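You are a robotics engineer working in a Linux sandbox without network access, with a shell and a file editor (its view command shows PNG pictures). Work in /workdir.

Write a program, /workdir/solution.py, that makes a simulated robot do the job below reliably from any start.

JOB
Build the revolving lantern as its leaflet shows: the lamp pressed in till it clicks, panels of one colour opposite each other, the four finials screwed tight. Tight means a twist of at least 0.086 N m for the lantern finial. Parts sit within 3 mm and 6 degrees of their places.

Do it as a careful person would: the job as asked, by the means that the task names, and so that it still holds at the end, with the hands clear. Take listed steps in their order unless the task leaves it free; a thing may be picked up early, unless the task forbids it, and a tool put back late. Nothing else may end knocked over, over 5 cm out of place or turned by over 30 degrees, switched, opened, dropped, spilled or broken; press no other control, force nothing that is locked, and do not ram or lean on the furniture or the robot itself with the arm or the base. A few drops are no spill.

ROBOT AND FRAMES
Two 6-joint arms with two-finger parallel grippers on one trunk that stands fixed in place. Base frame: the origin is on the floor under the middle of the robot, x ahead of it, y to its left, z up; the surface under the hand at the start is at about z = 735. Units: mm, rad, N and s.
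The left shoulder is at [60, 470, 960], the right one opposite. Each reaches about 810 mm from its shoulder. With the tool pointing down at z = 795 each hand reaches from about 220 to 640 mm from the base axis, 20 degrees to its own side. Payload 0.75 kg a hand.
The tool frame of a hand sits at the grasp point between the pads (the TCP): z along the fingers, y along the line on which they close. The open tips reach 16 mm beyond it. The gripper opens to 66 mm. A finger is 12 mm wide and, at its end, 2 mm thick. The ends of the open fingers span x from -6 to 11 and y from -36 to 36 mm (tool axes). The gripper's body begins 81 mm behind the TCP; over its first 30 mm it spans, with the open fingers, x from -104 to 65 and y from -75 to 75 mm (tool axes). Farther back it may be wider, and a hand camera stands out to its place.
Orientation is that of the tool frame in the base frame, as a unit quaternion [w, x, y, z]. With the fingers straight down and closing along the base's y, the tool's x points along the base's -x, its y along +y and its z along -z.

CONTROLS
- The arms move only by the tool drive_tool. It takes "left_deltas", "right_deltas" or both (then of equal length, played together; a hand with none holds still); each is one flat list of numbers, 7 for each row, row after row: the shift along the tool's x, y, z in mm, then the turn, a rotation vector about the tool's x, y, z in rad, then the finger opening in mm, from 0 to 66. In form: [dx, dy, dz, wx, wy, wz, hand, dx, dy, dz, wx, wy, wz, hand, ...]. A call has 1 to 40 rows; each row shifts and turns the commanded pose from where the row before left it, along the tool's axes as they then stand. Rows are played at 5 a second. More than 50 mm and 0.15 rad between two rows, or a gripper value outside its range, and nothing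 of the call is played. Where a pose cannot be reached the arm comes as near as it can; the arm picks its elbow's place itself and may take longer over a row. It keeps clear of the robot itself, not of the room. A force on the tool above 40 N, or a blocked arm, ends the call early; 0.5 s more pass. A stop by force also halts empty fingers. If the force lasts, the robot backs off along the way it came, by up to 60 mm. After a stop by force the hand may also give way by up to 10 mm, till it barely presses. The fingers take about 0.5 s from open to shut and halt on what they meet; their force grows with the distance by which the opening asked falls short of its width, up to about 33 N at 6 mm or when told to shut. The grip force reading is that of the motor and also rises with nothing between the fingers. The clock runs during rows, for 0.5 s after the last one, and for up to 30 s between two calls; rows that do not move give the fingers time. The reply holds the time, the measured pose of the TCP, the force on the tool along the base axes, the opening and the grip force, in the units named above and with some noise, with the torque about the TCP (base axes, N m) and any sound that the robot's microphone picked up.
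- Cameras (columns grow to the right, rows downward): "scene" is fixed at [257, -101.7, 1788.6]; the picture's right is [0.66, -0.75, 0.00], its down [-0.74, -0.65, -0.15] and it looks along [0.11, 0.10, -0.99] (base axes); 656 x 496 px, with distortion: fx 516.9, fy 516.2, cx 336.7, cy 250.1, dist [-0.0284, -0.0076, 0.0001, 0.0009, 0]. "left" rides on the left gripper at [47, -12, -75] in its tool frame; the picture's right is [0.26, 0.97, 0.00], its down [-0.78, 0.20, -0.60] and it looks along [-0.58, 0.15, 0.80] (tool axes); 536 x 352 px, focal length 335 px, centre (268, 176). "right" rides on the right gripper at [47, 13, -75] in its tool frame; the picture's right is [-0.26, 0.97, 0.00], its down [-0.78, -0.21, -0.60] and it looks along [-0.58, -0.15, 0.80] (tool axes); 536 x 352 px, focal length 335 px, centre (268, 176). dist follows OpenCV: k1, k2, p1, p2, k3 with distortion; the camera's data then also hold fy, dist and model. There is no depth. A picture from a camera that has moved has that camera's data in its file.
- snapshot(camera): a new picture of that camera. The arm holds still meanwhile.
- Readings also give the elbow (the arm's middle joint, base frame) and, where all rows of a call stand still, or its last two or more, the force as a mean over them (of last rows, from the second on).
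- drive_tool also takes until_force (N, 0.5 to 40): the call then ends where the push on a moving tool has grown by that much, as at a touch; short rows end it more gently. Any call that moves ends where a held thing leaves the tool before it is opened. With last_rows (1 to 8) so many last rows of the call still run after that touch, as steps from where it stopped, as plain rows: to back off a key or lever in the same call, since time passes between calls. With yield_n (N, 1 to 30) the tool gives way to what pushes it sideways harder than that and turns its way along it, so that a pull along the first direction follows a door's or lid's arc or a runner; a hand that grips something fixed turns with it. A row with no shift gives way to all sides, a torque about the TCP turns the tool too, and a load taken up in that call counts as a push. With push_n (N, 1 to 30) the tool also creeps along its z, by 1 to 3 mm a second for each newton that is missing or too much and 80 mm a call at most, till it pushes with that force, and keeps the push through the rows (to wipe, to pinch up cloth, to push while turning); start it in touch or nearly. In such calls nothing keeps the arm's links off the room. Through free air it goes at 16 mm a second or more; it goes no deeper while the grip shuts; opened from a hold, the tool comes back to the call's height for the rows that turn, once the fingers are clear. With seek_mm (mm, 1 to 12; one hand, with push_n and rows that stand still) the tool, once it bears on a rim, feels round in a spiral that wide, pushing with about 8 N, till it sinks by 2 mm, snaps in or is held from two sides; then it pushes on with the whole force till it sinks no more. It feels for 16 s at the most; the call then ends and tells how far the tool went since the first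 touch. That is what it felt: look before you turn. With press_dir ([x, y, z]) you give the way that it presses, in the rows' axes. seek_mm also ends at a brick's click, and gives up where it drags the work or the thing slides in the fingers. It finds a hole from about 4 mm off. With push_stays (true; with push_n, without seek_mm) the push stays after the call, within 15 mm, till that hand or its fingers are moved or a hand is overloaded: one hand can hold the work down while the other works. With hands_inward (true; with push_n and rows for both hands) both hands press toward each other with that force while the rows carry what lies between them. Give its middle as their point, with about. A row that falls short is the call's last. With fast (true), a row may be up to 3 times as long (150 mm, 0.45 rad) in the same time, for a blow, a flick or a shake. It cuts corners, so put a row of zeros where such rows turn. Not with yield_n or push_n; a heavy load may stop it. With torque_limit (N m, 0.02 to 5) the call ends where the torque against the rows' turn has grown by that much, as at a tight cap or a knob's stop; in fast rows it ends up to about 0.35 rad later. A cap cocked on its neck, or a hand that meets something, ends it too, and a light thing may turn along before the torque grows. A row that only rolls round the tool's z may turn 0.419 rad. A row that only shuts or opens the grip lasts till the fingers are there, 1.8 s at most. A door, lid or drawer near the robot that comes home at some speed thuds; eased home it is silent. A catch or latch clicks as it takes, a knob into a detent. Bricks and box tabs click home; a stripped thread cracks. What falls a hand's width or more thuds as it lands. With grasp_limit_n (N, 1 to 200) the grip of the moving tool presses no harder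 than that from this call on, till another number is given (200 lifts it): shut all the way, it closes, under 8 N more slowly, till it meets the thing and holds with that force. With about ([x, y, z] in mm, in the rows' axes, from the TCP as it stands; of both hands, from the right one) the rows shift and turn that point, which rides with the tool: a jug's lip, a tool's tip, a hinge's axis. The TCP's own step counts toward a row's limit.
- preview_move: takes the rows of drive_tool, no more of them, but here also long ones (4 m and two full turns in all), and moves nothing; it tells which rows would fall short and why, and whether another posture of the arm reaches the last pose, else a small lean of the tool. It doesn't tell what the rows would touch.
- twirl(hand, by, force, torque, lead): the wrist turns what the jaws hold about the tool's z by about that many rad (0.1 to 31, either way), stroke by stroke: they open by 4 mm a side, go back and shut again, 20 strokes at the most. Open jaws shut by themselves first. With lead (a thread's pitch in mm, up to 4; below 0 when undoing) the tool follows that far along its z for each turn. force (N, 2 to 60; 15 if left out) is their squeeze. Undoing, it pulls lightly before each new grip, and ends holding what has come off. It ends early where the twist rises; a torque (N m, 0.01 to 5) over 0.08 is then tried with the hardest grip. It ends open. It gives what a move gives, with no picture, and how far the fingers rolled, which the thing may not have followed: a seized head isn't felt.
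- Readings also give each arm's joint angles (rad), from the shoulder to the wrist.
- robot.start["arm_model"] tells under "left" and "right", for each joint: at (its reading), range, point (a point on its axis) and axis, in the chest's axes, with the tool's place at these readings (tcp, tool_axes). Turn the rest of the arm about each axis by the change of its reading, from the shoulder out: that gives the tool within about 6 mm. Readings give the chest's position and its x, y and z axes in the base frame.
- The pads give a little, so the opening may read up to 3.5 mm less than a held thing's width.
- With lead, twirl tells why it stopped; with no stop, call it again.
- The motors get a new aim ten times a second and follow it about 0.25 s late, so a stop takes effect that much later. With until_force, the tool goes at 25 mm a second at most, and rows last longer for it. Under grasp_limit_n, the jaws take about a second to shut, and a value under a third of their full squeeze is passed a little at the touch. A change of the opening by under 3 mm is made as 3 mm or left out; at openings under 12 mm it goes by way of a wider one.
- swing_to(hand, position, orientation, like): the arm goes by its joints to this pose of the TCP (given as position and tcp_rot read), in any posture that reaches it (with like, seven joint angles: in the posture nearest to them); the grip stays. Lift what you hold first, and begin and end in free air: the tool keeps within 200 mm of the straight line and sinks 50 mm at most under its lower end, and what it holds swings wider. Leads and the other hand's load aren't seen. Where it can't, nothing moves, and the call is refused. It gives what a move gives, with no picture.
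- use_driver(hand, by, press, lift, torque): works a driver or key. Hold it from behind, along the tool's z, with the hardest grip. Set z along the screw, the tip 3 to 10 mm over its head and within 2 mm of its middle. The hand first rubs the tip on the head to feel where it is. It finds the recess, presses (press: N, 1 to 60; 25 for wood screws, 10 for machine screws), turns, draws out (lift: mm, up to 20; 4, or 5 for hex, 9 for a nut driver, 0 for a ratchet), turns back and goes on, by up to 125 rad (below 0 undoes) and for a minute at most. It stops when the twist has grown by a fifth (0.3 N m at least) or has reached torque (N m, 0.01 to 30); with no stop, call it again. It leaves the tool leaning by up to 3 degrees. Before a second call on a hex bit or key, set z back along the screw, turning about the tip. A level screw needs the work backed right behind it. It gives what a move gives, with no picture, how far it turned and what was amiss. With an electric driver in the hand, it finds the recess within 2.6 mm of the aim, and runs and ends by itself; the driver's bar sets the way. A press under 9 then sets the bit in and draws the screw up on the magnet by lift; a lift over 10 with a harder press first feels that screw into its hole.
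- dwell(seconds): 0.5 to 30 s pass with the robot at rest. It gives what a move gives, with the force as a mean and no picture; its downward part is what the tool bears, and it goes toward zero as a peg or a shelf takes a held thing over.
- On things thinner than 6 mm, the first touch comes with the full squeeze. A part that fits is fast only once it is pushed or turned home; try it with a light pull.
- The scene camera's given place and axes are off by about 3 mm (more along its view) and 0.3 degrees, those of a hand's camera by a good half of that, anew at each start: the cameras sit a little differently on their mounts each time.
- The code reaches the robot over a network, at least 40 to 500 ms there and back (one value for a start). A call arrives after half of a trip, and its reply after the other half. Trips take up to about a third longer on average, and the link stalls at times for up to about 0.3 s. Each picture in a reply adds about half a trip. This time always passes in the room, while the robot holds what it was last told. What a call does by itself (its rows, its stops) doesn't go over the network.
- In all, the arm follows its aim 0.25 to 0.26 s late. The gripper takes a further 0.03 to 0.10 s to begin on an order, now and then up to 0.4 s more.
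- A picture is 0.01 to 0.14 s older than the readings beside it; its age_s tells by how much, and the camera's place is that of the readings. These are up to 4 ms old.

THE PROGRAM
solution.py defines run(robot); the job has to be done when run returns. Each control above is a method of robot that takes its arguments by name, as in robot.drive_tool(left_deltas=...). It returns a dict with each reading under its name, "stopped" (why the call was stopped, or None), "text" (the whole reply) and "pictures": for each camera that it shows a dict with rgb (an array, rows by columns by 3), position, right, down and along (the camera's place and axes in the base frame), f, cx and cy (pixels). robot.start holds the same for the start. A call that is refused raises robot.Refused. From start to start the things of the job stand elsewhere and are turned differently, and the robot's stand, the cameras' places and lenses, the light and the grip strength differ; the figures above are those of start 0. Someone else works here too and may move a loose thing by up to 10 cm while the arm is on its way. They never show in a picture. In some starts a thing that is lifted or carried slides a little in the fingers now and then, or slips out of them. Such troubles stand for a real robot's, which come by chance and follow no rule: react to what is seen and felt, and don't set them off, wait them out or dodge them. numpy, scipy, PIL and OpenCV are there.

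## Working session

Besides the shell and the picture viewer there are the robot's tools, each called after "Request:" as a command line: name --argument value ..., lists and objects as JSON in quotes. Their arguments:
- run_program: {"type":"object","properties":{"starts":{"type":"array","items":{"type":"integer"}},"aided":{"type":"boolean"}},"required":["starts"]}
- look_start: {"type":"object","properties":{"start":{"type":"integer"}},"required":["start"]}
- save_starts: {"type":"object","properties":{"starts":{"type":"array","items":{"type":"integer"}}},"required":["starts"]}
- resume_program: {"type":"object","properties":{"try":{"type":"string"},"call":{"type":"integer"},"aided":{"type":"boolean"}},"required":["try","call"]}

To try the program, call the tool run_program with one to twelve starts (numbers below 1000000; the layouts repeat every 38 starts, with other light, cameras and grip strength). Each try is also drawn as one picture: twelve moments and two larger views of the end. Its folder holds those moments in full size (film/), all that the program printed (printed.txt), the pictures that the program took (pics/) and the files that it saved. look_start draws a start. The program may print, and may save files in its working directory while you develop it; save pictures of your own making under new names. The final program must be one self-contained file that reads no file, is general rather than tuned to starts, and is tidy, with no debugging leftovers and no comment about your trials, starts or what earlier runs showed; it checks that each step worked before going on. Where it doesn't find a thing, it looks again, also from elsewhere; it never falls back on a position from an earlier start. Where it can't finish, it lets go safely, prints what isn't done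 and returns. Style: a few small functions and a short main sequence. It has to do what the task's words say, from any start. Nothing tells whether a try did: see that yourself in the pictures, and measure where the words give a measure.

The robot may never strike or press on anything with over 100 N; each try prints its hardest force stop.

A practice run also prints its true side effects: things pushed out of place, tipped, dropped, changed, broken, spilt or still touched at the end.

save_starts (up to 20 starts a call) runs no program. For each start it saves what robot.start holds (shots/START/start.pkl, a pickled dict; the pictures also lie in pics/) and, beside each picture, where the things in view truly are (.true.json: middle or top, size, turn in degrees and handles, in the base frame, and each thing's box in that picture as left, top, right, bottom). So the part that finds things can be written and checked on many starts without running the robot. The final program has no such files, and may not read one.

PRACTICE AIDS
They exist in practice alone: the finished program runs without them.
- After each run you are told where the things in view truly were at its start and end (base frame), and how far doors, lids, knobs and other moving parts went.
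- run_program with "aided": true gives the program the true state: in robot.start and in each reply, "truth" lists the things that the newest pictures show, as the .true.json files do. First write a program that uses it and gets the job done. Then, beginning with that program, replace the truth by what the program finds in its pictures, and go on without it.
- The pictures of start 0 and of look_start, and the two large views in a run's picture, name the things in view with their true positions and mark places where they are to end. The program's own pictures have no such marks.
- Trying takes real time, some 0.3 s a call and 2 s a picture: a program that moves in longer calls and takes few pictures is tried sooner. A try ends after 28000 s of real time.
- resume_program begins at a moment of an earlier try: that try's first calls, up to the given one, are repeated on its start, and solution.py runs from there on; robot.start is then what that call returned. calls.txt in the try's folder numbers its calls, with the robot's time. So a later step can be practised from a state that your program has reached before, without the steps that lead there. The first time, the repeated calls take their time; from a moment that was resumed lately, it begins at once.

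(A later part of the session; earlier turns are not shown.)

```bash
cd /workdir; cat src/d_parts.py src/e_view.py
```

```text
# ---------------------------------------------------------------- the kit

TABLE_Z, BOARD_Z = 735.0, 744.0
BOARD = box((-74, 546), (-369, 180), (-9, 0))
POST_HOLDERS = [shift(0, 50 * k, 20) @ turn("z", -90) for k in range(4)]
PANEL_HOLDERS = [shift(102.5 + 48 * k, 90.2, 0) @ turn("z", 90) for k in range(4)]
LEAFLET = np.array([(x, y, z) for y in (-315, 125) for x, z in ((340, 0), (546, 0), (546, 260), (480, 260))], float)
CORNER = shift(50, 50)
TABLE = Shape([box((200, 1000), 900, (-60, 0))], spacing=500), shift(z=TABLE_Z)


def lying(height, step, lean=90):
    return [shift(z=height) @ turn("z", a) @ turn("y", lean) for a in range(0, 360, step)]


def standing(*yaws):
    return [turn("z", a) for a in yaws]


def rib(x, y):
    """The corner of a post that stands beside its grooves, which flare at the top."""
    return np.vstack([box((2.99 if x > y else g, 8), (2.99 if y > x else g, 8), z) * (x, y, 1)
                      for g, z in ((2.1, (0, 101)), (3.5, (105, 105)))])


@dataclass(eq=False)
class Kind:
    """A sort of part: its shape, its colour marks and the poses in which it rests on a top."""
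    name: str
    shape: Shape
    marks: dict
    rests: list
    layer: str = "light"
    heart: tuple = (0, 0, 0)
    width: float = 0.0
    squeeze: float = 200.0


BASE = Kind("base",
            Shape([box(65, 65, (2.3, 10)), box(57, 57, (0, 12.5)), lathe((19.2, 12.5), (19.2, 20.2), n=32)]
                  + fourfold(apply(CORNER, box(9.8, 9.8, (12.5, 31))), box((43, 57), 40.2, (12.5, 31))),
                  [circle(14.3, 20.2, 32)] + fourfold(apply(CORNER, square(4.7, 31)))),
            {"brown": np.vstack([circle(50, 31, 4), circle(33, 12.5, 8), circle(4, 12.5, 4)]),
             "gold": circle(16.7, 20.2, 12)},
            standing(*range(0, 90, 4)), heart=(0, 0, 22), width=14)
ROOF = Kind("roof",
            Shape(fourfold(box((35, 65), (35, 65), (0, 8)), box((40, 65), 35, (0, 8)))
                  + [box(40, 5, (0, 8)), box(5, 40, (0, 8)), lathe((12.5, 8), (7.5, 15)),
                     lathe((7.5, 15), (7.5, 20)), lathe((10, 20), (12, 22), (12, 30), (10, 32))],
                  fourfold(apply(CORNER, circle(3.3, 8, 12)))),
            {"brown": np.vstack([circle(52, 8, 12), square(58, 8)]), "gold": lathe((5, 30), (5, 15), n=4)},
            standing(*range(0, 90, 4)), heart=(0, 0, 25), width=24)
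DRUM = Kind("drum",
            Shape([lathe((27, 0), (27, 62), n=48), lathe((6, 61), (6, 68))], [circle(2.7, 68, 16)]),
            {"bright": lathe((12, 62), (20, 62), n=12), "gold": circle(4.4, 68, 4)},
            standing(0), heart=(0, 0, 48), width=54, squeeze=6)
LAMP = Kind("lamp",
            Shape([lathe((13, 0), (14, 1), (14, 36), (13, 37)), lathe((7, 37), (9, 47), (2.7, 60.5), n=16),
                   lathe((1.35, 60.5), (1.35, 93), (0.3, 97), n=12), lathe((4.7, 83.5), (4.7, 86.5), n=16)],
                  spacing=1.5),
            {"white": lathe((7, 7), (7, 18), (7, 30), n=4), "gold": lathe((2, 45), (2, 52), n=4)},
            standing(0) + lying(14, 8), heart=(0, 0, 22), width=28)
FINIAL = Kind("finial",
              Shape([lathe((9.3, 0), (9.3, 14.6), (6.1, 19.4), (3, 22), (0.3, 25), n=20)], spacing=1),
              {"gold": lathe((6, 3), (6, 12), (2, 19), n=6)},
              standing(0) + lying(9, 15) + lying(16.3, 30, 128), "gold", heart=(0, 0, 9), width=18.2)
POST = Kind("post",
            Shape([box((-8, 3), (-8, 3), (0, 105)), rib(1, -1), rib(-1, 1), rib(1, 1),
                   box(4.4, 4.4, (-18, 0)), lathe((2.5, 105), (2.5, 120), (1.5, 121), n=16)], spacing=1.5),
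            {"brown": lathe((3, 10), (3, 50), (3, 95), n=4), "gold": lathe((0.5, 111), (0.5, 117), n=3)},
            lying(8, 6), heart=(0, 0, 52), width=16)
PANEL = Kind("panel",
             Shape([box(46.5, 1.5, (0, 103))]),
             {"vivid": np.vstack([box(x, (0, 0), (15, 88))[[0, 1, 4, 5]] for x in (10, 32)])},
             [T @ turn("z", 90) for T in lying(1.5, 6)[:30]], heart=(0, 0, 51.5), width=3)
HOLDERS = [box(16, (50 * k - 16, 50 * k + 16), (0, 20)) for k in range(4)]
HOLDERS += [apply(T, box(55, 6.5, (0, 17.5))) for T in PANEL_HOLDERS]
BENCH = Kind("work board", Shape([BOARD, LEAFLET] + HOLDERS, spacing=5), {}, [])
RACKS = Kind("racks",
             Shape([BOARD] + HOLDERS + [apply(T, box(8, 8, (0, 105))) for T in POST_HOLDERS]
                   + [apply(T, PANEL.shape.corners) for T in PANEL_HOLDERS], spacing=5),
             {"brown": np.vstack([apply(T, POST.marks["brown"]) for T in POST_HOLDERS]),
              "vivid": np.vstack([apply(T, PANEL.marks["vivid"]) for T in PANEL_HOLDERS]),
              "wood": np.array([(x, y, 0) for x in (-66, 150, 300) for y in (-361, -200, 172)], float)},
             standing(*np.arange(-8, 8.1, 1)))


@dataclass(eq=False)
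class Thing:
    kind: Kind
    pose: np.ndarray
    seat: np.ndarray = None

    @property
    def body(self):
        return self.kind.shape, self.pose

    @property
    def heart(self):
        return apply(self.pose, self.kind.heart)

    @property
    def solids(self):
        return moved(self.pose, self.kind.shape.solids)

    @property
    def upright(self):
        return angle(self.pose[:3, 2], UP) < 25


# ---------------------------------------------------------------- pictures

def ramp(x, low, high):
    return np.clip((x - low) / (high - low), 0, 1)


def camera_of(picture):
    axes = np.c_[picture["right"], picture["down"], picture["along"]]
    return pose(picture["position"], Rotation.from_matrix(axes).as_matrix())


class View:
    """A picture, prepared for finding edges and colours, with the place of its camera."""

    def __init__(self, picture, camera, hand=()):
        self.camera, self.hand = camera, list(hand)
        self.lens = np.array([[picture["f"], 0, picture["cx"] - 0.5],
                              [0, picture.get("fy", picture["f"]), picture["cy"] - 0.5], [0, 0, 1]])
        rgb = cv2.undistort(picture["rgb"], self.lens, np.array(picture.get("dist", [0.0] * 5))).astype(np.float32)
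        red, green, blue = np.log(cv2.GaussianBlur(rgb, (0, 0), 0.8) + 6).transpose(2, 0, 1)
        gold = ramp(green - blue, 0.5, 0.9)
        white = ramp(red - blue, 0.45, 0.3) * ramp(green, 4.2, 4.5)
        self.colours = {"gold": gold, "white": white, "bright": np.maximum(gold, white),
                        "brown": ramp(red - green, 0.28, 0.4) * (1 - gold),
                        "vivid": np.maximum(gold, ramp(red - green, 0.7, 0.9)),
                        "wood": ramp(red - green, 0.4, 0.3) * ramp(green - blue, 0.15, 0.25) * (1 - gold)}
        self.layers = {"light": cv2.GaussianBlur(np.sqrt(rgb * 255), (0, 0), 0.6),
                       "gold": np.dstack([60 * ramp(green - blue, 0.35, 0.95)] * 3)}
        grey = (red < 4.45) & (np.abs(red - blue) < 0.36) & (red - green < 0.22)
        grey = cv2.morphologyEx(grey.astype(np.uint8), cv2.MORPH_OPEN, np.ones((7, 7)))
        self.blind = cv2.dilate(grey, np.ones((7, 7))) > 0
        self.size = self.blind.shape[::-1]
        self.edge_maps = {}

    def project(self, points):
        p = apply(inv(self.camera), points) @ self.lens.T
        return p[:, :2] / np.maximum(p[:, 2:], 1)

    def covered(self, solids, border=3):
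        """The pixels that convex solids take up."""
        mask = np.zeros(self.blind.shape, np.uint8)
        for solid in solids:
            if apply(inv(self.camera), solid)[:, 2].min() > 1:
                hull = cv2.convexHull(self.project(solid).round().clip(-30000, 30000).astype(np.int32))
                cv2.fillConvexPoly(mask, hull, 1)
        return cv2.dilate(mask, np.ones((2 * border + 1,) * 2)) > 0

    def sees(self, points):
        uv = self.project(points).round().astype(int)
        inside = (uv > 2).all(1) & (uv < np.array(self.size) - 3).all(1)
        in_hand = np.linalg.norm(points - self.camera[:3, 3], axis=1) < 112
        inside[inside] = in_hand[inside] | ~self.blind[uv[inside, 1], uv[inside, 0]]
        return inside

    def normals(self, points, along):
        t = unit(self.project(points + 0.1 * along) - self.project(points))
        return np.c_[-t[:, 1], t[:, 0]]

    def edges(self, layer):
        """For each of twelve directions, a map of where the picture changes along it."""
        if layer not in self.edge_maps:
            gx, gy = (cv2.Sobel(self.layers[layer], -1, *d) / 8 for d in ((1, 0), (0, 1)))
            slopes = [np.linalg.norm(gx * math.cos(a) + gy * math.sin(a), axis=2)
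                      for a in np.arange(12) * np.pi / 12]
            self.edge_maps[layer] = [cv2.GaussianBlur(ramp(slopes[k] - slopes[k - 6], 1, 9), (0, 0), 1.2)
                                     for k in range(12)]
        return self.edge_maps[layer]

    def slopes(self, layer, uv, normals, steps):
        """How fast the picture changes across each edge, at half-pixel steps along its normal."""
        profile, steps = 0, np.r_[steps[0] - 0.5, steps, steps[-1] + 0.5]
        for aside in (-1, 0, 1):
            at = uv[:, None] + aside * normals[:, None, ::-1] * (1, -1) + steps[:, None] * normals[:, None]
            profile += cv2.remap(self.layers[layer], at.astype(np.float32), None, cv2.INTER_LINEAR,
                                 borderMode=cv2.BORDER_REPLICATE) / 3
        return np.linalg.norm(profile[:, 2:] - profile[:, :-2], axis=2)

    def match(self, layer, uv, normals, reach):
        """How far along its normal each pixel lies from a clear edge, and how clear that is."""
        steps = np.arange(-reach - 0.5, reach + 0.51, 0.5)
        slope = self.slopes(layer, uv, normals, steps)
        before, here, after = slope[:, :-2], slope[:, 1:-1], slope[:, 2:]
        nearness = np.exp(-0.5 * (steps[1:-1] / (0.6 * reach)) ** 2)
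        merit = ((here >= after) & (here > before)) * np.minimum(here, 25) * nearness
        best = np.arange(len(uv)), merit.argmax(1)
        vertex = 0.25 * (before - after)[best] / np.minimum((before - 2 * here + after)[best], -1e-6)
        weight = ramp(here[best], 3, 13) * (merit[best] > 0)
        return np.where(weight > 0, steps[1:-1][best[1]] + vertex, 0), weight

    def trace(self, thing, index):
        """Pixels and normals of a thing's edge samples, the samples, and how their pixels move with them."""
        shape = thing.kind.shape
        points = apply(thing.pose, shape.points[index])
        normals = self.normals(points, shape.along[index] @ thing.pose[:3, :3].T)
        p = apply(inv(self.camera), points)
        gradients = np.c_[normals, -(normals * p[:, :2]).sum(1) / p[:, 2]] * self.lens[0, 0] / p[:, 2:]
        return self.project(points), normals, points, gradients @ self.camera[:3, :3].T


def search(view, kind, rests, centre, span, known=()):
    """Slide the kind in each of its rests over a level area, leaving out what the known solids cover.

    Gives (score, pose) pairs, best first.
    """
    pitch = np.linalg.norm(centre - view.camera[:3, 3]) / view.lens[0, 0]
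    half = (np.ones(2) * span / pitch).astype(int)
    size = tuple(2 * half + 1)
    hidden = view.blind | view.covered(known)
    maps = {name: np.where(hidden, 0.25, m).astype(np.float32)
            for name, m in [*enumerate(view.edges(kind.layer)), *view.colours.items()]}
    to_pixels = view.lens @ inv(view.camera)[:3]

    def mean(names, points):
        total = np.zeros(size[::-1], np.float32)
        for name, point in zip(names, points):
            H = to_pixels @ np.array([[pitch, 0, 0, 0], [0, pitch, 0, 0], [*point - pitch * np.r_[half, 0], 1]]).T
            total += cv2.warpPerspective(maps[name], H, size, flags=cv2.WARP_INVERSE_MAP, borderValue=0.25)
        return total / len(points)

    scores, rests = [], [shift(*-apply(rest, kind.heart)[:2]) @ rest for rest in rests]
    for rest in rests:
        T = pose(centre) @ rest
        index = kind.shape.outline(apply(inv(T), view.camera[:3, 3]))
        index = index[np.linspace(0, len(index) - 1, 60 + int(kind.shape.radius)).astype(int)]
        points = apply(T, kind.shape.points[index])
        normals = view.normals(points, kind.shape.along[index] @ T[:3, :3].T)
        score = mean(np.round(heading(normals.T) / 15).astype(int) % 12, points)
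        for colour, marks in kind.marks.items():
            score *= mean([colour] * len(marks), apply(T, marks)) ** (1 / len(kind.marks))
        scores.append(np.sqrt(score))
    best, which = np.max(scores, 0), np.argmax(scores, 0)
    peaks = np.argwhere(best == cv2.dilate(best, np.ones((5, 5))))
    peaks = sorted(map(tuple, peaks), key=lambda p: -best[p])[:40]
    return [(best[p], pose(centre + pitch * np.r_[p[::-1] - half, 0]) @ rests[which[p]]) for p in peaks]


def leverage(frame, points, gradients):
    """How much the pixels move as the points shift along, and turn about, the frame's axes."""
    gradients = gradients @ frame[:3, :3]
    return np.c_[gradients, np.cross(apply(inv(frame), points), gradients)]


def stepped(T, frame, step):
    return frame @ nudged(np.eye(4), step) @ inv(frame) @ T


def rough_fit(view, thing, frame, slack, around):
    """Move the thing, within its slack along the frame's axes, to where most of its edges meet the view's."""
    index = showing(view, thing, around)
    if len(index) < 20:
        return
    uv, normals, points, gradients = view.trace(thing, index[np.linspace(0, len(index) - 1, 140).astype(int)])
    slack = np.r_[slack[:3], np.radians(slack[3:])]
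    moves = 2 * leverage(frame, points, gradients) * slack
    edges = ramp(view.slopes(thing.kind.layer, uv, normals, np.arange(-60, 60.1, 0.5)), 2, 11)
    random, best = np.random.default_rng(0), np.zeros((1, 6))
    for spread, blur in ((1, 5), (0.5, 4), (0.3, 3), (0.2, 2), (0.12, 1.5), (0.06, 1)):
        x = np.vstack([best, best[random.integers(len(best), size=3000)] + spread * random.normal(size=(3000, 6))])
        near = cv2.GaussianBlur(edges, (0, 0), blur, sigmaY=0.01) - cv2.blur(edges, (31, 1)) / 2
        score = near[np.arange(len(uv)), (x @ moves.T + 120.5).astype(int).clip(0, 240)].mean(1)
        best = x[np.argsort(0.006 * (x ** 2).sum(1) - score)[:60]]
    thing.pose = stepped(thing.pose, frame, best[0] * slack)


def refine(views, free, around=(), reaches=(4, 3, 3, 2, 2, 1.5, 1.5)):
    """Fit poses to the edges in the views; the cameras of all views but the first may be off a little.

    `free` lists (thing, frame, slack): how far (mm, degrees) the thing may be off along the frame's axes.
    Gives for each thing the share of its edges that were found, and the weight matrix of the fit.
    """
    things = [thing for thing, _, _ in free]
    starts = [thing.pose for thing in things] + [view.camera for view in views[1:]]
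    frames = [frame for _, frame, _ in free] + [view.camera for view in views[1:]]
    slack = np.array([s for _, _, s in free] + [(1.5, 1.5, 1.5, 0.4, 0.4, 0.4)] * (len(views) - 1), float)
    slack[:, 3:] = np.radians(slack[:, 3:])

    def others(thing):
        return [other.body for other in things if other is not thing] + [*around]

    for thing, frame, its_slack in free:
        rough_fit(max(views, key=lambda view: len(showing(view, thing, others(thing)))), thing, frame, its_slack, others(thing))
    x = np.zeros(slack.shape)
    x[:len(things)] = [gap(np.eye(4), inv(frame) @ thing.pose @ inv(T) @ frame) for thing, T, frame in zip(things, starts, frames)]
    prior, x, shown = 1 / slack.ravel() ** 2, x.ravel(), {}
    for round_, reach in enumerate(reaches):
        normal, pull, found = np.diag(prior), -prior * x, np.zeros((len(things), 2))
        for (v, view), (t, thing) in itertools.product(enumerate(views), enumerate(things)):
            if round_ % 4 == 0:
                shown[v, t] = showing(view, thing, others(thing))
            if not len(shown[v, t]):
                continue
            uv, normals, points, gradients = view.trace(thing, shown[v, t])
            miss, weight = view.match(thing.kind.layer, uv, normals, reach)
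            found[t] += (weight * (np.abs(miss) < 1)).sum(), len(uv)
            weight = weight / (1 + (miss / (0.4 * reach)) ** 2) / (1 + len(uv) / 150)
            J = np.zeros((len(uv), len(slack), 6))
            J[:, t] = leverage(frames[t], points, gradients)
            if v:
                J[:, len(things) + v - 1] = -leverage(frames[len(things) + v - 1], points, gradients)
            J = J.reshape(len(uv), -1)
            normal += J.T @ (J * weight[:, None])
            pull += J.T @ (weight * miss)
        x += np.linalg.solve(normal, pull)
        poses = [stepped(*args) for args in zip(starts, frames, x.reshape(-1, 6))]
        for thing, T in zip(things, poses):
            thing.pose = T
        for view, T in zip(views[1:], poses[len(things):]):
            view.camera = T
    return found[:, 0] / (found[:, 1] + 5), normal


def showing(view, thing, others):
    """Indices of the thing's edge samples that the view shows."""
    eye, shape = view.camera[:3, 3], thing.kind.shape
    index = shape.outline(apply(inv(thing.pose), eye))
    index = index[view.sees(apply(thing.pose, shape.points[index]))]
    for other, at in view.hand + others:
        if len(index):
            index = index[~other.hides(apply(inv(at) @ thing.pose, shape.points[index]), apply(inv(at), eye))]
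    return index
```

```bash
cd /workdir; cat src/f_arm.py src/g_world.py
```

```text
# ---------------------------------------------------------------- one arm

class Trouble(Exception):
    """A step went wrong and may be tried again."""


class Arm:
    """Drives one arm in true coordinates, making up for its joints' offsets, sag and friction."""

    def __init__(self, robot, side):
        self.robot, self.side = robot, side
        self.offsets, self.mount = np.zeros(6), MOUNT[side]
        self.opening, self.held, self.grip = 66.0, None, None
        self.take_in(robot.start)
        self.anchor()

    @property
    def joints(self):
        return self.read + self.offsets

    @property
    def pose(self):
        return tool_at(self.side, self.joints)

    def solve(self, T, spare=0.0):
        """The true joint angles for a tool pose, or None if the arm can't take it."""
        q = joints_for(self.side, T)
        return q if np.all((q - self.offsets > LOWEST + spare) & (q - self.offsets < HIGHEST - spare)) else None

    def bodies(self, q=None, opening=None):
        frames = links(self.side, self.joints if q is None else q)
        bodies = [(gripper_shape(self.side, round(opening or self.opening)), frames[6]), (FOREARM_SHAPE, frames[2])]
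        return bodies + ([(self.held.kind.shape, frames[6] @ self.grip)] if self.held else [])

    def take_in(self, reply):
        w, x, y, z = reply[self.side + "_tcp_rot"]
        self.set_reading(pose(reply[self.side + "_position"], Rotation.from_quat([x, y, z, w]).as_matrix()))
        self.reply, self.width = reply, reply[self.side + "_grip_width"]

    def set_reading(self, T):
        self.read = joints_for(self.side, T)
        if self.held:
            self.held.pose = self.pose @ self.grip

    def anchor(self):
        """Take the command to lie where it would hold the arm at its reading."""
        self.aim = self.read + lag(self.side, self.read, 0)

    def hold(self, thing):
        self.held, self.grip = thing, inv(self.pose) @ thing.pose

    def view(self):
        picture = self.robot.snapshot(camera=self.side)["pictures"][self.side]
        self.set_reading(camera_of(picture) @ inv(MOUNT[self.side]))
        view = View(picture, self.pose @ self.mount, [(finger_shape(round(self.width)), self.pose)])
        view.blind |= view.covered(moved(self.pose, fingers(self.width, root=box(27, (4, 32), (-46, -50)))), 2)
        return view

    def play(self, rows, **options):
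        for first in range(0, len(rows), 40):
            deltas = [float(v) for row in rows[first:first + 40] for v in (*row, self.opening)]
            self.take_in(self.robot.drive_tool(**{self.side + "_deltas": deltas}, **options))
            if self.reply["stopped"] or "out of reach" in self.reply["text"]:
                self.anchor()
                return False
        return True

    def follow(self, path, trust=0.4, rest=0):
        """Go through the joint angles, one to a row. `trust` is how much of the miss is taken as lasting."""
        trail, rows, before = [self.joints] * 3 + list(path), [], tool_at(self.side, self.aim)
        for earlier, q in zip(trail, trail[3:]):
            direction = np.clip((q - earlier) / 0.003, -1, 1)
            self.aim = q - self.offsets + lag(self.side, q, direction)
            after = tool_at(self.side, self.aim)
            rows += rows_between(before, after)
            before = after
        if not self.play(rows + [np.zeros(6)] * rest):
            raise Trouble(f"the {self.side} arm was stopped: {self.reply['stopped'] or 'out of reach'}")
        self.aim += trust * (self.joints - path[-1])

    def line(self, T, step=25.0, **options):
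        """Straight to a pose, `step` mm to a row."""
        start = self.pose
        move = gap(start, T)
        n = math.ceil(max(np.linalg.norm(move[:3]) / step, np.linalg.norm(move[3:]) / 0.1, 1))
        self.follow([joints_for(self.side, nudged(start, move * (i + 1) / n)) for i in range(n)], **options)

    def settle(self, T, within=0.8, tries=4, point=(0, 0, 0)):
        """Correct the pose till a point of the tool is near where T has it."""
        for _ in range(tries):
            if np.linalg.norm(apply(self.pose, point) - apply(T, point)) < within:
                return
            self.line(T)

    def set_opening(self, opening, **options):
        self.opening = float(opening)
        self.play([np.zeros(6)] * 2, **options)


def rows_between(before, after):
    """Rows that take the commanded pose from one pose to another."""
    move = gap(before, after)
    n = math.ceil(max(np.linalg.norm(move[:3]) / 49, np.linalg.norm(move[3:]) / 0.148, 1))
    poses = [nudged(before, move * i / n) for i in range(n + 1)]
    return [gap(np.eye(4), inv(a) @ b) for a, b in zip(poses, poses[1:])]


def joint_path(side, stations):
    """Joint angles through the stations, about a row apart."""
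    path = []
    for a, b in zip(stations, stations[1:]):
        move = gap(tool_at(side, a), tool_at(side, b))
        n = math.ceil(max(np.linalg.norm(move[:3]) / 36, np.linalg.norm(move[3:]) / 0.125, *np.abs(b - a) / 0.135))
        path += [a + (b - a) * (i + 1) / n for i in range(n)]
    return path or stations[-1:]


# ---------------------------------------------------------------- the work place: what is where, and ways through it

PARKED = {"left": pointing((270, 560, 1010), 25), "right": pointing((270, -560, 1010), -25)}
SIGHT = unit([0, -0.14, 1])
SWEEP = [(350, -300), (350, -80), (550, -80), (550, -300), (380, 120), (400, 320), (560, 100), (420, -520)]


class Workshop:
    def __init__(self, robot):
        self.robot = robot
        self.arms = self.left, self.right = Arm(robot, "left"), Arm(robot, "right")
        self.things, self.bench, self.scene_shift = [], None, np.zeros(3)

    def other(self, arm):
        return self.right if arm is self.left else self.left

    def resting(self, *but):
        return [t for t in self.things if t not in (*but, self.left.held, self.right.held)]

    @property
    def base(self):
        return next(t for t in self.things if t.kind is BASE)

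    def mounted(self):
        return [t for t in self.things if t.seat is not None]

    def move_lantern(self, T):
        for thing in self.mounted():
            thing.pose = T @ thing.seat

    def top_at(self, points):
        """Height of the board or the table under points."""
        p = apply(inv(self.bench.pose), points)[..., :2]
        return np.where(((p > BOARD.min(0)[:2]) & (p < BOARD.max(0)[:2])).all(-1), BOARD_Z, TABLE_Z)

    def obstacles(self, *but):
        return [TABLE, self.bench.body, PLATFORM] + [t.body for t in self.resting(*but)]

    # -- moving

    def room(self, arm, q, obstacles, opening=None):
        return min(clearance(shape, at, obstacles) for shape, at in arm.bodies(q, opening))

    def raised(self, arm, q, height):
        """The posture q with the tool lifted to a height, and drawn in as far as that needs."""
        T = tool_at(arm.side, q)
        inward = unit((SHOULDER[arm.side] - T[:3, 3]) * (1, 1, 0))
        options = (arm.solve(pose(UP * (height - T[2, 3]) + inward * d) @ T) for d in range(0, 200, 15))
        return q if height <= T[2, 3] else next((o for o in options if o is not None), q)

    def route(self, arm, goal, obstacles):
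        start = arm.joints
        ends = [(tool_at(arm.side, q)[:3, 3], self.room(arm, q, obstacles)) for q in (start, goal)]

        def clear(q):
            here = tool_at(arm.side, q)[:3, 3]
            need = min(16, *(room - 2 + 0.1 * np.linalg.norm(here - end) for end, room in ends))
            return self.room(arm, q, obstacles) > need

        for height in (0, 830, 870, 910, 950, 1000, 1050, 1110):
            path = joint_path(arm.side, [start, self.raised(arm, start, height), self.raised(arm, goal, height), goal])
            if all(clear(q) for a, b in zip([start] + path, path) for q in ((a + b) / 2, b)):
                return path
        return None

    def travel(self, arm, T, opening=None, rest=0):
        """Take the tool to a pose by a free way; the other arm makes room if it has to."""
        goal, other = arm.solve(T, -0.02), self.other(arm)
        if goal is None:
            raise Trouble(f"the {arm.side} arm can't reach {T[:3, 3].round()}")
        if opening is not None:
            arm.opening = opening
        path = None
        if other.held or self.room(arm, goal, other.bodies()) > 25:
            path = self.route(arm, goal, self.obstacles() + other.bodies())
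        if path is None and T is not PARKED[arm.side]:
            self.park(other)
            path = self.route(arm, goal, self.obstacles() + other.bodies())
        if path is None:
            raise Trouble(f"no free way for the {arm.side} arm")
        arm.follow(path, rest=rest)

    def park(self, *arms):
        for arm in arms:
            if np.linalg.norm(gap(arm.pose, PARKED[arm.side])[:3]) > 40:
                self.travel(arm, PARKED[arm.side])

    # -- looking

    def scene_view(self, picture=None):
        picture = picture or self.robot.snapshot(camera="scene")["pictures"]["scene"]
        return View(picture, pose(self.scene_shift) @ camera_of(picture))

    def viewpoints(self, arm, point, distance, tilts=(-20, 0, 20, 40)):
        """The arm's postures in which its camera looks at a point between the open fingers."""
        for bearing, tilt in itertools.product(range(0, 360, 15), tilts):
            T = pointing(point, bearing, tilt) @ pose(-apply(arm.mount, SIGHT * distance))
            if arm.solve(T, 0.03) is not None:
                yield arm.solve(T)

    def look_at(self, point, distance, arms=None, near=None, but=None):
        """A picture of a point, from a free and unhindered viewpoint close to the arm's posture or to `near`."""
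        obstacles, options = self.obstacles(), []
        aims = np.array(point) + np.vstack([circle(12, 8, 5), [0, 0, 4]])
        for arm, further in itertools.product(arms or self.arms, (0, 60, 130)):
            for q in self.viewpoints(arm, point, distance + further):
                away = np.abs(q - (arm.joints if near is None else near)) @ (1, 1, 1, 0.6, 0.6, 0.4)
                eye = (tool_at(arm.side, q) @ arm.mount)[:3, 3]
                options.append((away + further / 50 + angle(eye - point, UP) / 30, arm, q, eye))
        for allowed in (0, 3, 6):
            for _, arm, q, eye in sorted(options, key=lambda o: o[0]):
                hidden = sum(shape.hides(apply(inv(at), aims), apply(inv(at), eye)) for shape, at in self.obstacles(but))
                if np.count_nonzero(hidden) <= allowed and self.room(arm, q, obstacles, 66) > 20:
                    self.travel(arm, tool_at(arm.side, q), None if arm.held else 66.0, rest=1)
                    return arm.view()
        raise Trouble(f"no view of {np.round(point)}")

    def known(self, *but):
        """The solids that hide what stands on the board."""
        return moved(self.bench.pose, [LEAFLET] + HOLDERS) + [s for t in self.resting(*but) for s in t.solids]

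    def candidates(self, view, thing, centre, span):
        """Poses at which the view shows something like the thing, best first."""
        level = np.r_[centre[:2], self.top_at(centre)]
        for score, T in search(view, thing.kind, thing.kind.rests, level, span, self.known(thing)):
            heart = apply(T, thing.kind.heart)
            ray = heart - view.camera[:3, 3]
            if score > 0.45:
                yield pose(ray / ray[2] * (self.top_at(heart) - level[2])) @ T

    def spot(self, view, thing, span=30):
        """Measure the thing's pose, if the view shows it near where it is thought to be."""
        guess = next(self.candidates(view, thing, thing.heart, span), None)
        if guess is None:
            return False
        trial = Thing(thing.kind, guess)
        uneven = np.ptp(self.top_at(apply(guess, thing.kind.shape.corners))) > 0
        slack = (6, 6, 5, 8, 8, 10) if uneven else (6, 6, 1, 1, 1, 10)
        found, _ = refine([view], [(trial, pose(trial.heart), slack)], [t.body for t in self.resting(thing)])
        if found[0] > 0.3:
            thing.pose = trial.pose
        return found[0] > 0.3

    def confirm(self, view, thing, slack=(3, 3, 1, 1, 1, 2)):
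        """Improve the thing's pose, if the view shows it there."""
        trial = Thing(thing.kind, thing.pose)
        found, _ = refine([view], [(trial, pose(trial.heart), slack)], self.obstacles(thing)[1:])
        if found[0] > 0.35:
            thing.pose = trial.pose
        return found[0] > 0.35

    def inspect(self, thing, arms=None, near=None):
        distance = 120 + 1.5 * thing.kind.shape.radius
        return self.spot(self.look_at(thing.heart, distance, arms, near, thing), thing)

    def wide_views(self, *places):
        """Views of the whole work place with the area that each serves; first those of the given places."""
        for place in places:
            yield self.look_at(place, 400), place, 150
        self.park(*self.arms)
        yield self.scene_view(), np.array([480, -60, BOARD_Z]), (260, 540)
        for x, y in SWEEP:
            place = np.array([x, y, BOARD_Z])
            yield self.look_at(place, 400), place, 160

    def locate(self, thing, arms=None, near=None):
        """Look closely at the thing; if it isn't there, hunt for it."""
        if self.inspect(thing, arms, near):
            return
        last = thing.pose
        for view, centre, span in self.wide_views(np.r_[thing.heart[:2], BOARD_Z]):
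            for thing.pose in list(self.candidates(view, thing, centre, span))[:1]:
                if self.inspect(thing):
                    return
        thing.pose = last
        raise Trouble(f"the {thing.kind.name} wasn't found")
```

```bash
cd /workdir; cat src/h_survey.py src/i_handle.py
```

```text
# ---------------------------------------------------------------- getting to know the place

def find_bench_and_base(shop):
    """Find the racks and the base with the scene camera."""
    for arm in shop.arms:
        arm.follow(joint_path(arm.side, [arm.joints, arm.solve(PARKED[arm.side])]))
    views = [shop.scene_view(), shop.scene_view(shop.robot.start["pictures"]["scene"])]
    hits = [(*search(v, RACKS, RACKS.rests, np.array([370, 40, BOARD_Z]), (110, 130))[0], v) for v in views]
    score, T, view = max(hits, key=lambda hit: hit[0])
    racks = Thing(RACKS, T)
    refine([view], [(racks, pose(racks.heart), (9, 9, 0.3, 0.1, 0.1, 3))], reaches=(3, 2, 2, 1.5))
    shop.bench = Thing(BENCH, racks.pose)
    shop.things = [Thing(POST, racks.pose @ T) for T in POST_HOLDERS]
    shop.things += [Thing(PANEL, racks.pose @ T) for T in PANEL_HOLDERS]
    hits = [search(v, BASE, BASE.rests, np.array([500, -60, BOARD_Z]), (220, 340), shop.known())[0] for v in views]
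    shop.things.append(Thing(BASE, max(hits, key=lambda hit: hit[0])[1]))
    return shop.things[-1], views


def varied_viewpoints(shop, arm, point, count):
    """Postures that look at a point and differ as much as they can."""
    obstacles = shop.obstacles()
    options = [q for d in (230, 340) for q in shop.viewpoints(arm, point, d, (-25, 0, 25))]
    options = [q for q in options if abs(q[3]) < 1.2 and tool_at(arm.side, q)[2, 3] > 870
               and shop.room(arm, q, obstacles, 66) >= 30]
    chosen = [min(options, key=lambda q: np.abs(q[3::2]).sum())]
    while len(chosen) < count:
        chosen.append(max(options, key=lambda q: min(np.linalg.norm((q - c) * (1, 1, 1, 1, 1, 0.5)) for c in chosen)))
    return sorted(chosen, key=lambda q: q[5])


def sight_base(arm, base):
    """One measurement for the calibration, or None."""
    view = arm.view()
    rests = [turn("z", heading(base.pose[:3, 0]) + a) for a in range(-12, 13, 3)]
    seen = Thing(BASE, search(view, BASE, rests, base.pose[:3, 3], 70)[0][1])
    found, weights = refine([view], [(seen, pose(seen.pose[:3, 3]), (30, 30, 30, 8, 8, 8))],
                            reaches=(9, 8, 7, 6, 5, 4, 4, 3, 3, 2, 2, 1.5, 1.5, 1.5))
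    spread = np.linalg.inv(weights) + np.diag([0.2] * 3 + [0.002] * 3) ** 2
    whiten = np.linalg.cholesky(np.linalg.inv(spread)).T
    return (arm, arm.read, inv(view.camera) @ seen.pose, view.camera, whiten) if found[0] > 0.4 else None


def fit_arms(shop, sightings, rough):
    """Set the joints' offsets and the cameras' mounts that explain the sightings. Gives the base's pose and the misses."""
    spread = np.r_[10, 10, 0.5, np.radians([0.1, 0.1, 2]),
                   np.tile(np.r_[np.radians([1.5, 1, 1, 3, 3, 3]), 2, 2, 2, np.radians([0.2] * 3)], 2)]

    def misses(x):
        x = x * spread
        for arm, values in zip(shop.arms, x[6:].reshape(2, 12)):
            arm.offsets, arm.mount = values[:6], nudged(MOUNT[arm.side], values[6:])
        return np.array([whiten @ gap(camera @ seen, camera @ inv(tool_at(arm.side, read + arm.offsets) @ arm.mount)
                                      @ nudged(rough, x[:6])) for arm, read, seen, camera, whiten in sightings])

    x = least_squares(lambda x: np.r_[misses(x).ravel(), x], np.zeros(30), loss="soft_l1", f_scale=2.5).x
    return nudged(rough, x[:6] * spread[:6]), np.linalg.norm(misses(x), axis=1)


def calibrate(shop, base):
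    """Learn from views of the base where the hands truly are. Gives whether the views agreed."""
    rough, sightings = base.pose, []
    for arm in shop.arms:
        for q in varied_viewpoints(shop, arm, base.heart, 6):
            shop.travel(arm, tool_at(arm.side, q), rest=1)
            sightings += filter(None, [sight_base(arm, base)])
            if sightings:
                base.pose, misses = fit_arms(shop, sightings, rough)
        shop.park(arm)
    good = [sum(s[0] is arm and miss < 7 for s, miss in zip(sightings, misses)) for arm in shop.arms] if sightings else [0]
    if min(good) < 5:
        return False
    shop.scene_shift += base.pose[:3, 3] - rough[:3, 3]
    for thing in shop.resting(base) + [shop.bench]:
        thing.pose = pose(base.pose[:3, 3] - rough[:3, 3]) @ thing.pose
    return True


def find_loose_parts(shop):
    wanted = [ROOF, DRUM, LAMP] + [FINIAL] * 4
    for view, centre, span in shop.wide_views():
        for kind in dict.fromkeys(wanted):
            for T in list(shop.candidates(view, Thing(kind, None), centre, span)):
                thing = Thing(kind, T)
                if kind in wanted and clearance(*thing.body, [t.body for t in shop.things]) > -1 \
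                        and all(np.linalg.norm(t.heart - thing.heart) > 22 for t in shop.things):
                    shop.things.append(thing)
                    wanted.remove(kind)
        if not wanted:
            return
    raise Trouble("not found: " + ", ".join(kind.name for kind in wanted))


def sight_racks(shop):
    """Measure the racks with the left hand's camera."""
    racks = Thing(RACKS, shop.bench.pose)
    view = shop.look_at(apply(racks.pose, (110, 80, 50)), 400, [shop.left])
    racks.pose = search(view, RACKS, RACKS.rests, racks.heart, 25)[0][1]
    refine([view], [(racks, pose(racks.heart), (4, 4, 1, 0.2, 0.2, 1))])
    shop.bench.pose = racks.pose
    for thing, holder in zip(shop.things, POST_HOLDERS + PANEL_HOLDERS):
        thing.pose = racks.pose @ holder
    return view


# ---------------------------------------------------------------- taking things up and putting them down

@dataclass
class Grasp:
    arm: Arm
    tool: np.ndarray
    grip: np.ndarray
    width: float
    opening: int


def pinches(thing):
    """(point, bearing of the fingers' faces or None for any, width, cost) for the places to pinch a thing."""
    kind, along = thing.kind, thing.pose[:3, 2]
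    if kind is BASE:
        walls = [thing.pose @ turn("z", a) for a in (0, 90, 180, 270)]
        return [(apply(T, (s, 50, 22)), heading(T[:3, 0]), kind.width, abs(s) / 30) for T in walls for s in (0, -18, 18)]
    if thing.upright and kind is POST:
        return [(apply(thing.pose, (0, 0, 48)), heading(thing.pose[:3, k]), kind.width, 0) for k in (0, 1)]
    if thing.upright and kind is PANEL:
        return [(apply(thing.pose, (s, 0, 55)), heading(thing.pose[:3, 0]), kind.width, 0) for s in (-34, 34)]
    if thing.upright:
        return [(thing.heart, None, kind.width, 0)]
    places = [(0, kind.width)] + [(-12, 28), (9, 28), (26, 18), (47, 3), (63, 9)] * (kind is LAMP)
    return [(thing.heart + s * along, heading(along), width, abs(s) / 15) for s, width in places]


def strain(q):
    """How awkward a posture is."""
    return abs(q[3]) / 3 + abs(q[5]) / 12 + max(0, 0.4 - q[4]) * 3


def postures(thing, arm, tilts, skews, rolls):
    """(cost, pinch frame, the same without its skew, width, opening) for ways to take the thing, plainest first."""
    options = []
    for point, facing, width, cost in pinches(thing):
        ways = [(b, 0) for b in range(0, 360, 15)] if facing is None else \
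            itertools.product((facing, facing + 180), skews)
        for (bearing, skew), tilt, roll in itertools.product(ways, tilts, rolls):
            frame = pointing(point, bearing + skew, tilt, roll)
            q = arm.solve(frame @ shift(z=-10))
            if q is not None:
                options.append((cost + abs(skew) / 20 + abs(tilt) / 45 + abs(roll) / 12 + strain(q), frame,
                                pointing(point, bearing, tilt, roll), width, min(66, round(width + 13 + abs(skew) / 5))))
    return sorted(options, key=lambda o: o[0])


def grasps(shop, thing, arm, tilts, skews=(0,), rolls=(0,), obstacles=None):
    """The grasps that the arm can reach by a free approach, the plainest first."""
    obstacles = obstacles or shop.obstacles(thing)
    for _, frame, straight, width, opening in postures(thing, arm, tilts, skews, rolls):
        tips = apply(frame, box(6.3, opening / 2 + 2.2, (16, 16)))
        short = (shop.top_at(tips) + 2 - tips[:, 2]).max() / -frame[2, 2]
        for back in (max(short, 6), 13) if short < 13 else ():
            if fits(arm, [frame @ shift(z=-back - d) for d in (0, 23, 46, 70)], opening, obstacles, thing):
                yield Grasp(arm, frame @ shift(z=-back), inv(straight @ shift(z=-back)) @ thing.pose, width, opening)
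                break


def fits(arm, poses, opening, obstacles, thing=None):
    """Whether the arm reaches each pose with its gripper clear; only its tips may come close to a top or the thing."""
    gripper = gripper_shape(arm.side, opening)
    return all(arm.solve(T, 0.01) is not None for T in poses) and all(
        clearance(gripper, T, obstacles[2:], 5) > 4 and clearance(gripper, T, obstacles[:2], 5) > 1.2
        and (thing is None or clearance(gripper, T, [thing.body], 5) > 1) for T in poses)


def site(shop):
    """Where the lantern is built: on the board, close to the right arm and in view of the left."""
    y = max(BOARD[0, 1] + 78, -215 - shop.bench.pose[1, 3])
    return pose(apply(shop.bench.pose, (max(BOARD[0, 0] + 78, 335 - shop.bench.pose[0, 3]), y, 0)),
                shop.bench.pose[:3, :3])


def landings(shop, thing, grasp, attitude):
    """(cost, pose) for the free, level places where the grasp can set the thing down, the handiest first."""
    arm, kind, obstacles, options = grasp.arm, thing.kind, shop.obstacles(thing), []
    spots = apply(shop.bench.pose, [(x, y, 0) for x in range(-50, 300, 25) for y in range(-720, 120, 25)])
    spots[:, 2] = shop.top_at(spots)
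    around = obstacles[2:] + [(BASE.shape, site(shop))] * (arm is shop.right)
    for shape, at in around:
        spots = spots[shape.depth(apply(inv(at), spots + 8 * UP)) > 38]
    outward = (spots - SHOULDER["right"]) * (1, 1, 0)
    far = np.linalg.norm(outward, axis=1)
    for yaw in range(0, 360, 15):
        T = turn("z", yaw) @ attitude
        T = shift(*-apply(T, kind.heart)[:2], -apply(T, kind.shape.corners)[:, 2].min()) @ T
        foot = spots[:, None] + apply(T, kind.shape.corners[::5]) + unit(apply(T, kind.shape.corners[::5])) * 12
        level = (np.ptp(shop.top_at(foot), axis=1) == 0) & (apply(inv(shop.bench.pose), foot)[..., 0].min(1) > -76)
        wrist = apply(T @ inv(grasp.grip), (0, 0, -HAND)) + spots - SHOULDER[arm.side]
        cost = np.abs(far - 370) / 70 + np.abs(spots[:, 1] + 480) / 200
        if T[2, 2] < 0.5:
            cost += np.abs(unit(outward) @ T[:3, 2] - np.where(far < 440, 1, -1))
        options += [(c, pose(s) @ T) for c, s, w in zip(cost[level], spots[level], wrist[level]) if w @ w < 592 ** 2]
    for cost, T in sorted(options, key=lambda o: o[0]):
        tool = T @ inv(grasp.grip)
        q = arm.solve(tool, 0.02)
        way = [tool, shift(z=45) @ tool, tool @ shift(z=-35), tool @ shift(z=-70)]
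        if q is not None and strain(q) < 0.9 and clearance(kind.shape, T, around) > 26 \
                and clearance(kind.shape, shift(z=12) @ T, obstacles[1:2]) > 11 and fits(arm, way, grasp.opening, obstacles):
            yield cost, T


def raising_grasps(shop, thing, obstacles=None):
    """Grasps of a lying thing at half a right angle, from its top end, so that it can be set on its foot."""
    for grasp in grasps(shop, thing, shop.right, (45, -45), obstacles=obstacles):
        if abs(angle(grasp.tool[:3, 2], -thing.pose[:3, 2]) - 45) < 9 and grasp.width == thing.kind.width:
            yield grasp


def plan_standing_up(shop, thing):
    for grasp in raising_grasps(shop, thing):
        for _, goal in landings(shop, thing, grasp, np.eye(4)):
            return grasp, goal
    return None


def plan_fetching(shop, thing):
    """Any grasp, and a place from which the right arm gets on better."""
    skews = (0, 10, -10, 20, -20, 32, -32, 45, -45) + ((60, -60, 75, -75, 90) if thing.kind is FINIAL else ())
    attitude, obstacles = np.eye(4) if thing.upright else turn("y", 90), shop.obstacles(thing)
    for arm in (shop.right, shop.left):
        ways = grasps(shop, thing, arm, (0, 15, -15, 30, -30, 45, -45, 53, -52, 60), skews, (0, 12, -12, 24, -24))
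        for grasp in itertools.islice(ways, 20):
            for _, goal in itertools.islice(landings(shop, thing, grasp, attitude), 12):
                there = Thing(thing.kind, goal)
                if arm is shop.right and not there.upright:
                    onward = raising_grasps(shop, there, obstacles)
                else:
                    onward = grasps(shop, there, shop.right, (0, 20, -20) if arm is shop.left else (0,), obstacles=obstacles)
                if any(onward):
                    return grasp, goal
    raise Trouble(f"no way to take the {thing.kind.name}")


def close_on(arm, thing, width):
    arm.set_opening(0, grasp_limit_n=thing.kind.squeeze)
    return max(width - 6, 0.4) < arm.width < width + 9


def pick(shop, thing, grasp):
    arm, before = grasp.arm, grasp.tool @ shift(z=-70)
    shop.travel(arm, before, grasp.opening, rest=1)
    heart = thing.heart
    if not shop.confirm(arm.view(), thing):
        raise Trouble(f"the {thing.kind.name} isn't where it was")
    tool = pose((thing.heart - heart) * (1, 1, 0)) @ grasp.tool
    try:
        arm.line(tool @ shift(z=-28))
        arm.line(tool, step=8)
        arm.settle(tool, 1.3, 2)
        if not close_on(arm, thing, grasp.width):
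            raise Trouble(f"the fingers missed the {thing.kind.name}")
    except Trouble:
        arm.set_opening(grasp.opening)
        arm.line(before)
        raise
    slip = inv(arm.pose) @ tool[:, 3]
    arm.held, arm.grip = thing, shift(slip[0], 0, slip[2]) @ grasp.grip


def let_go(arm, opening, back=70):
    arm.held = None
    arm.set_opening(opening)
    arm.line(arm.pose @ shift(z=-back))


def put_down(shop, arm, T, opening):
    tool = T @ inv(arm.grip)
    shop.travel(arm, shift(z=45) @ tool)
    arm.line(shift(z=8) @ tool)
    arm.line(shift(z=-0.5) @ tool, step=4, trust=0)
    thing = arm.held
    let_go(arm, opening)
    thing.pose = T


def carry(shop, thing, grasp, goal):
    pick(shop, thing, grasp)
    grasp.arm.line(grasp.arm.pose @ shift(z=-70), step=15)
    put_down(shop, grasp.arm, goal, grasp.opening)


def plumb_grasp(shop, thing):
    return next(grasps(shop, thing, shop.right, (0,)), None) if thing.upright else None


def in_the_way(shop, thing):
    return clearance(BASE.shape, site(shop), [thing.body], 60) < 22


def next_move(shop, thing):
    """The carry that brings the thing closer to standing within the right arm's reach; None once it does."""
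    if thing.upright:
        handy = angle(thing.pose[:3, 2], UP) < 4 and plumb_grasp(shop, thing) and not in_the_way(shop, thing)
        return None if handy else plan_fetching(shop, thing)
    return plan_standing_up(shop, thing) or plan_fetching(shop, thing)


def make_handy(shop, thing):
    """Stand the thing up where the right hand can take it from straight above."""
    for _ in range(6):
        shop.locate(thing)
        move = next_move(shop, thing)
        if move is None:
            return
        carry(shop, thing, *move)
    raise Trouble(f"the {thing.kind.name} didn't come to stand")


def plan_base_move(shop, base):
    for grasp in grasps(shop, base, shop.right, (0, 15, 30, -15, 45, -30), (0, 15, -15, 30, -30)):
        for yaw in sorted(range(0, 360, 90), key=lambda a: abs(wrap(a - heading(base.pose[:3, 0])))):
            goal = site(shop) @ turn("z", yaw)
            way = [shift(z=up) @ goal @ inv(grasp.grip) for up in (0, 45)]
            if fits(shop.right, way, grasp.opening, shop.obstacles(base)):
                return grasp, goal
    raise Trouble("no way to take the base")
```

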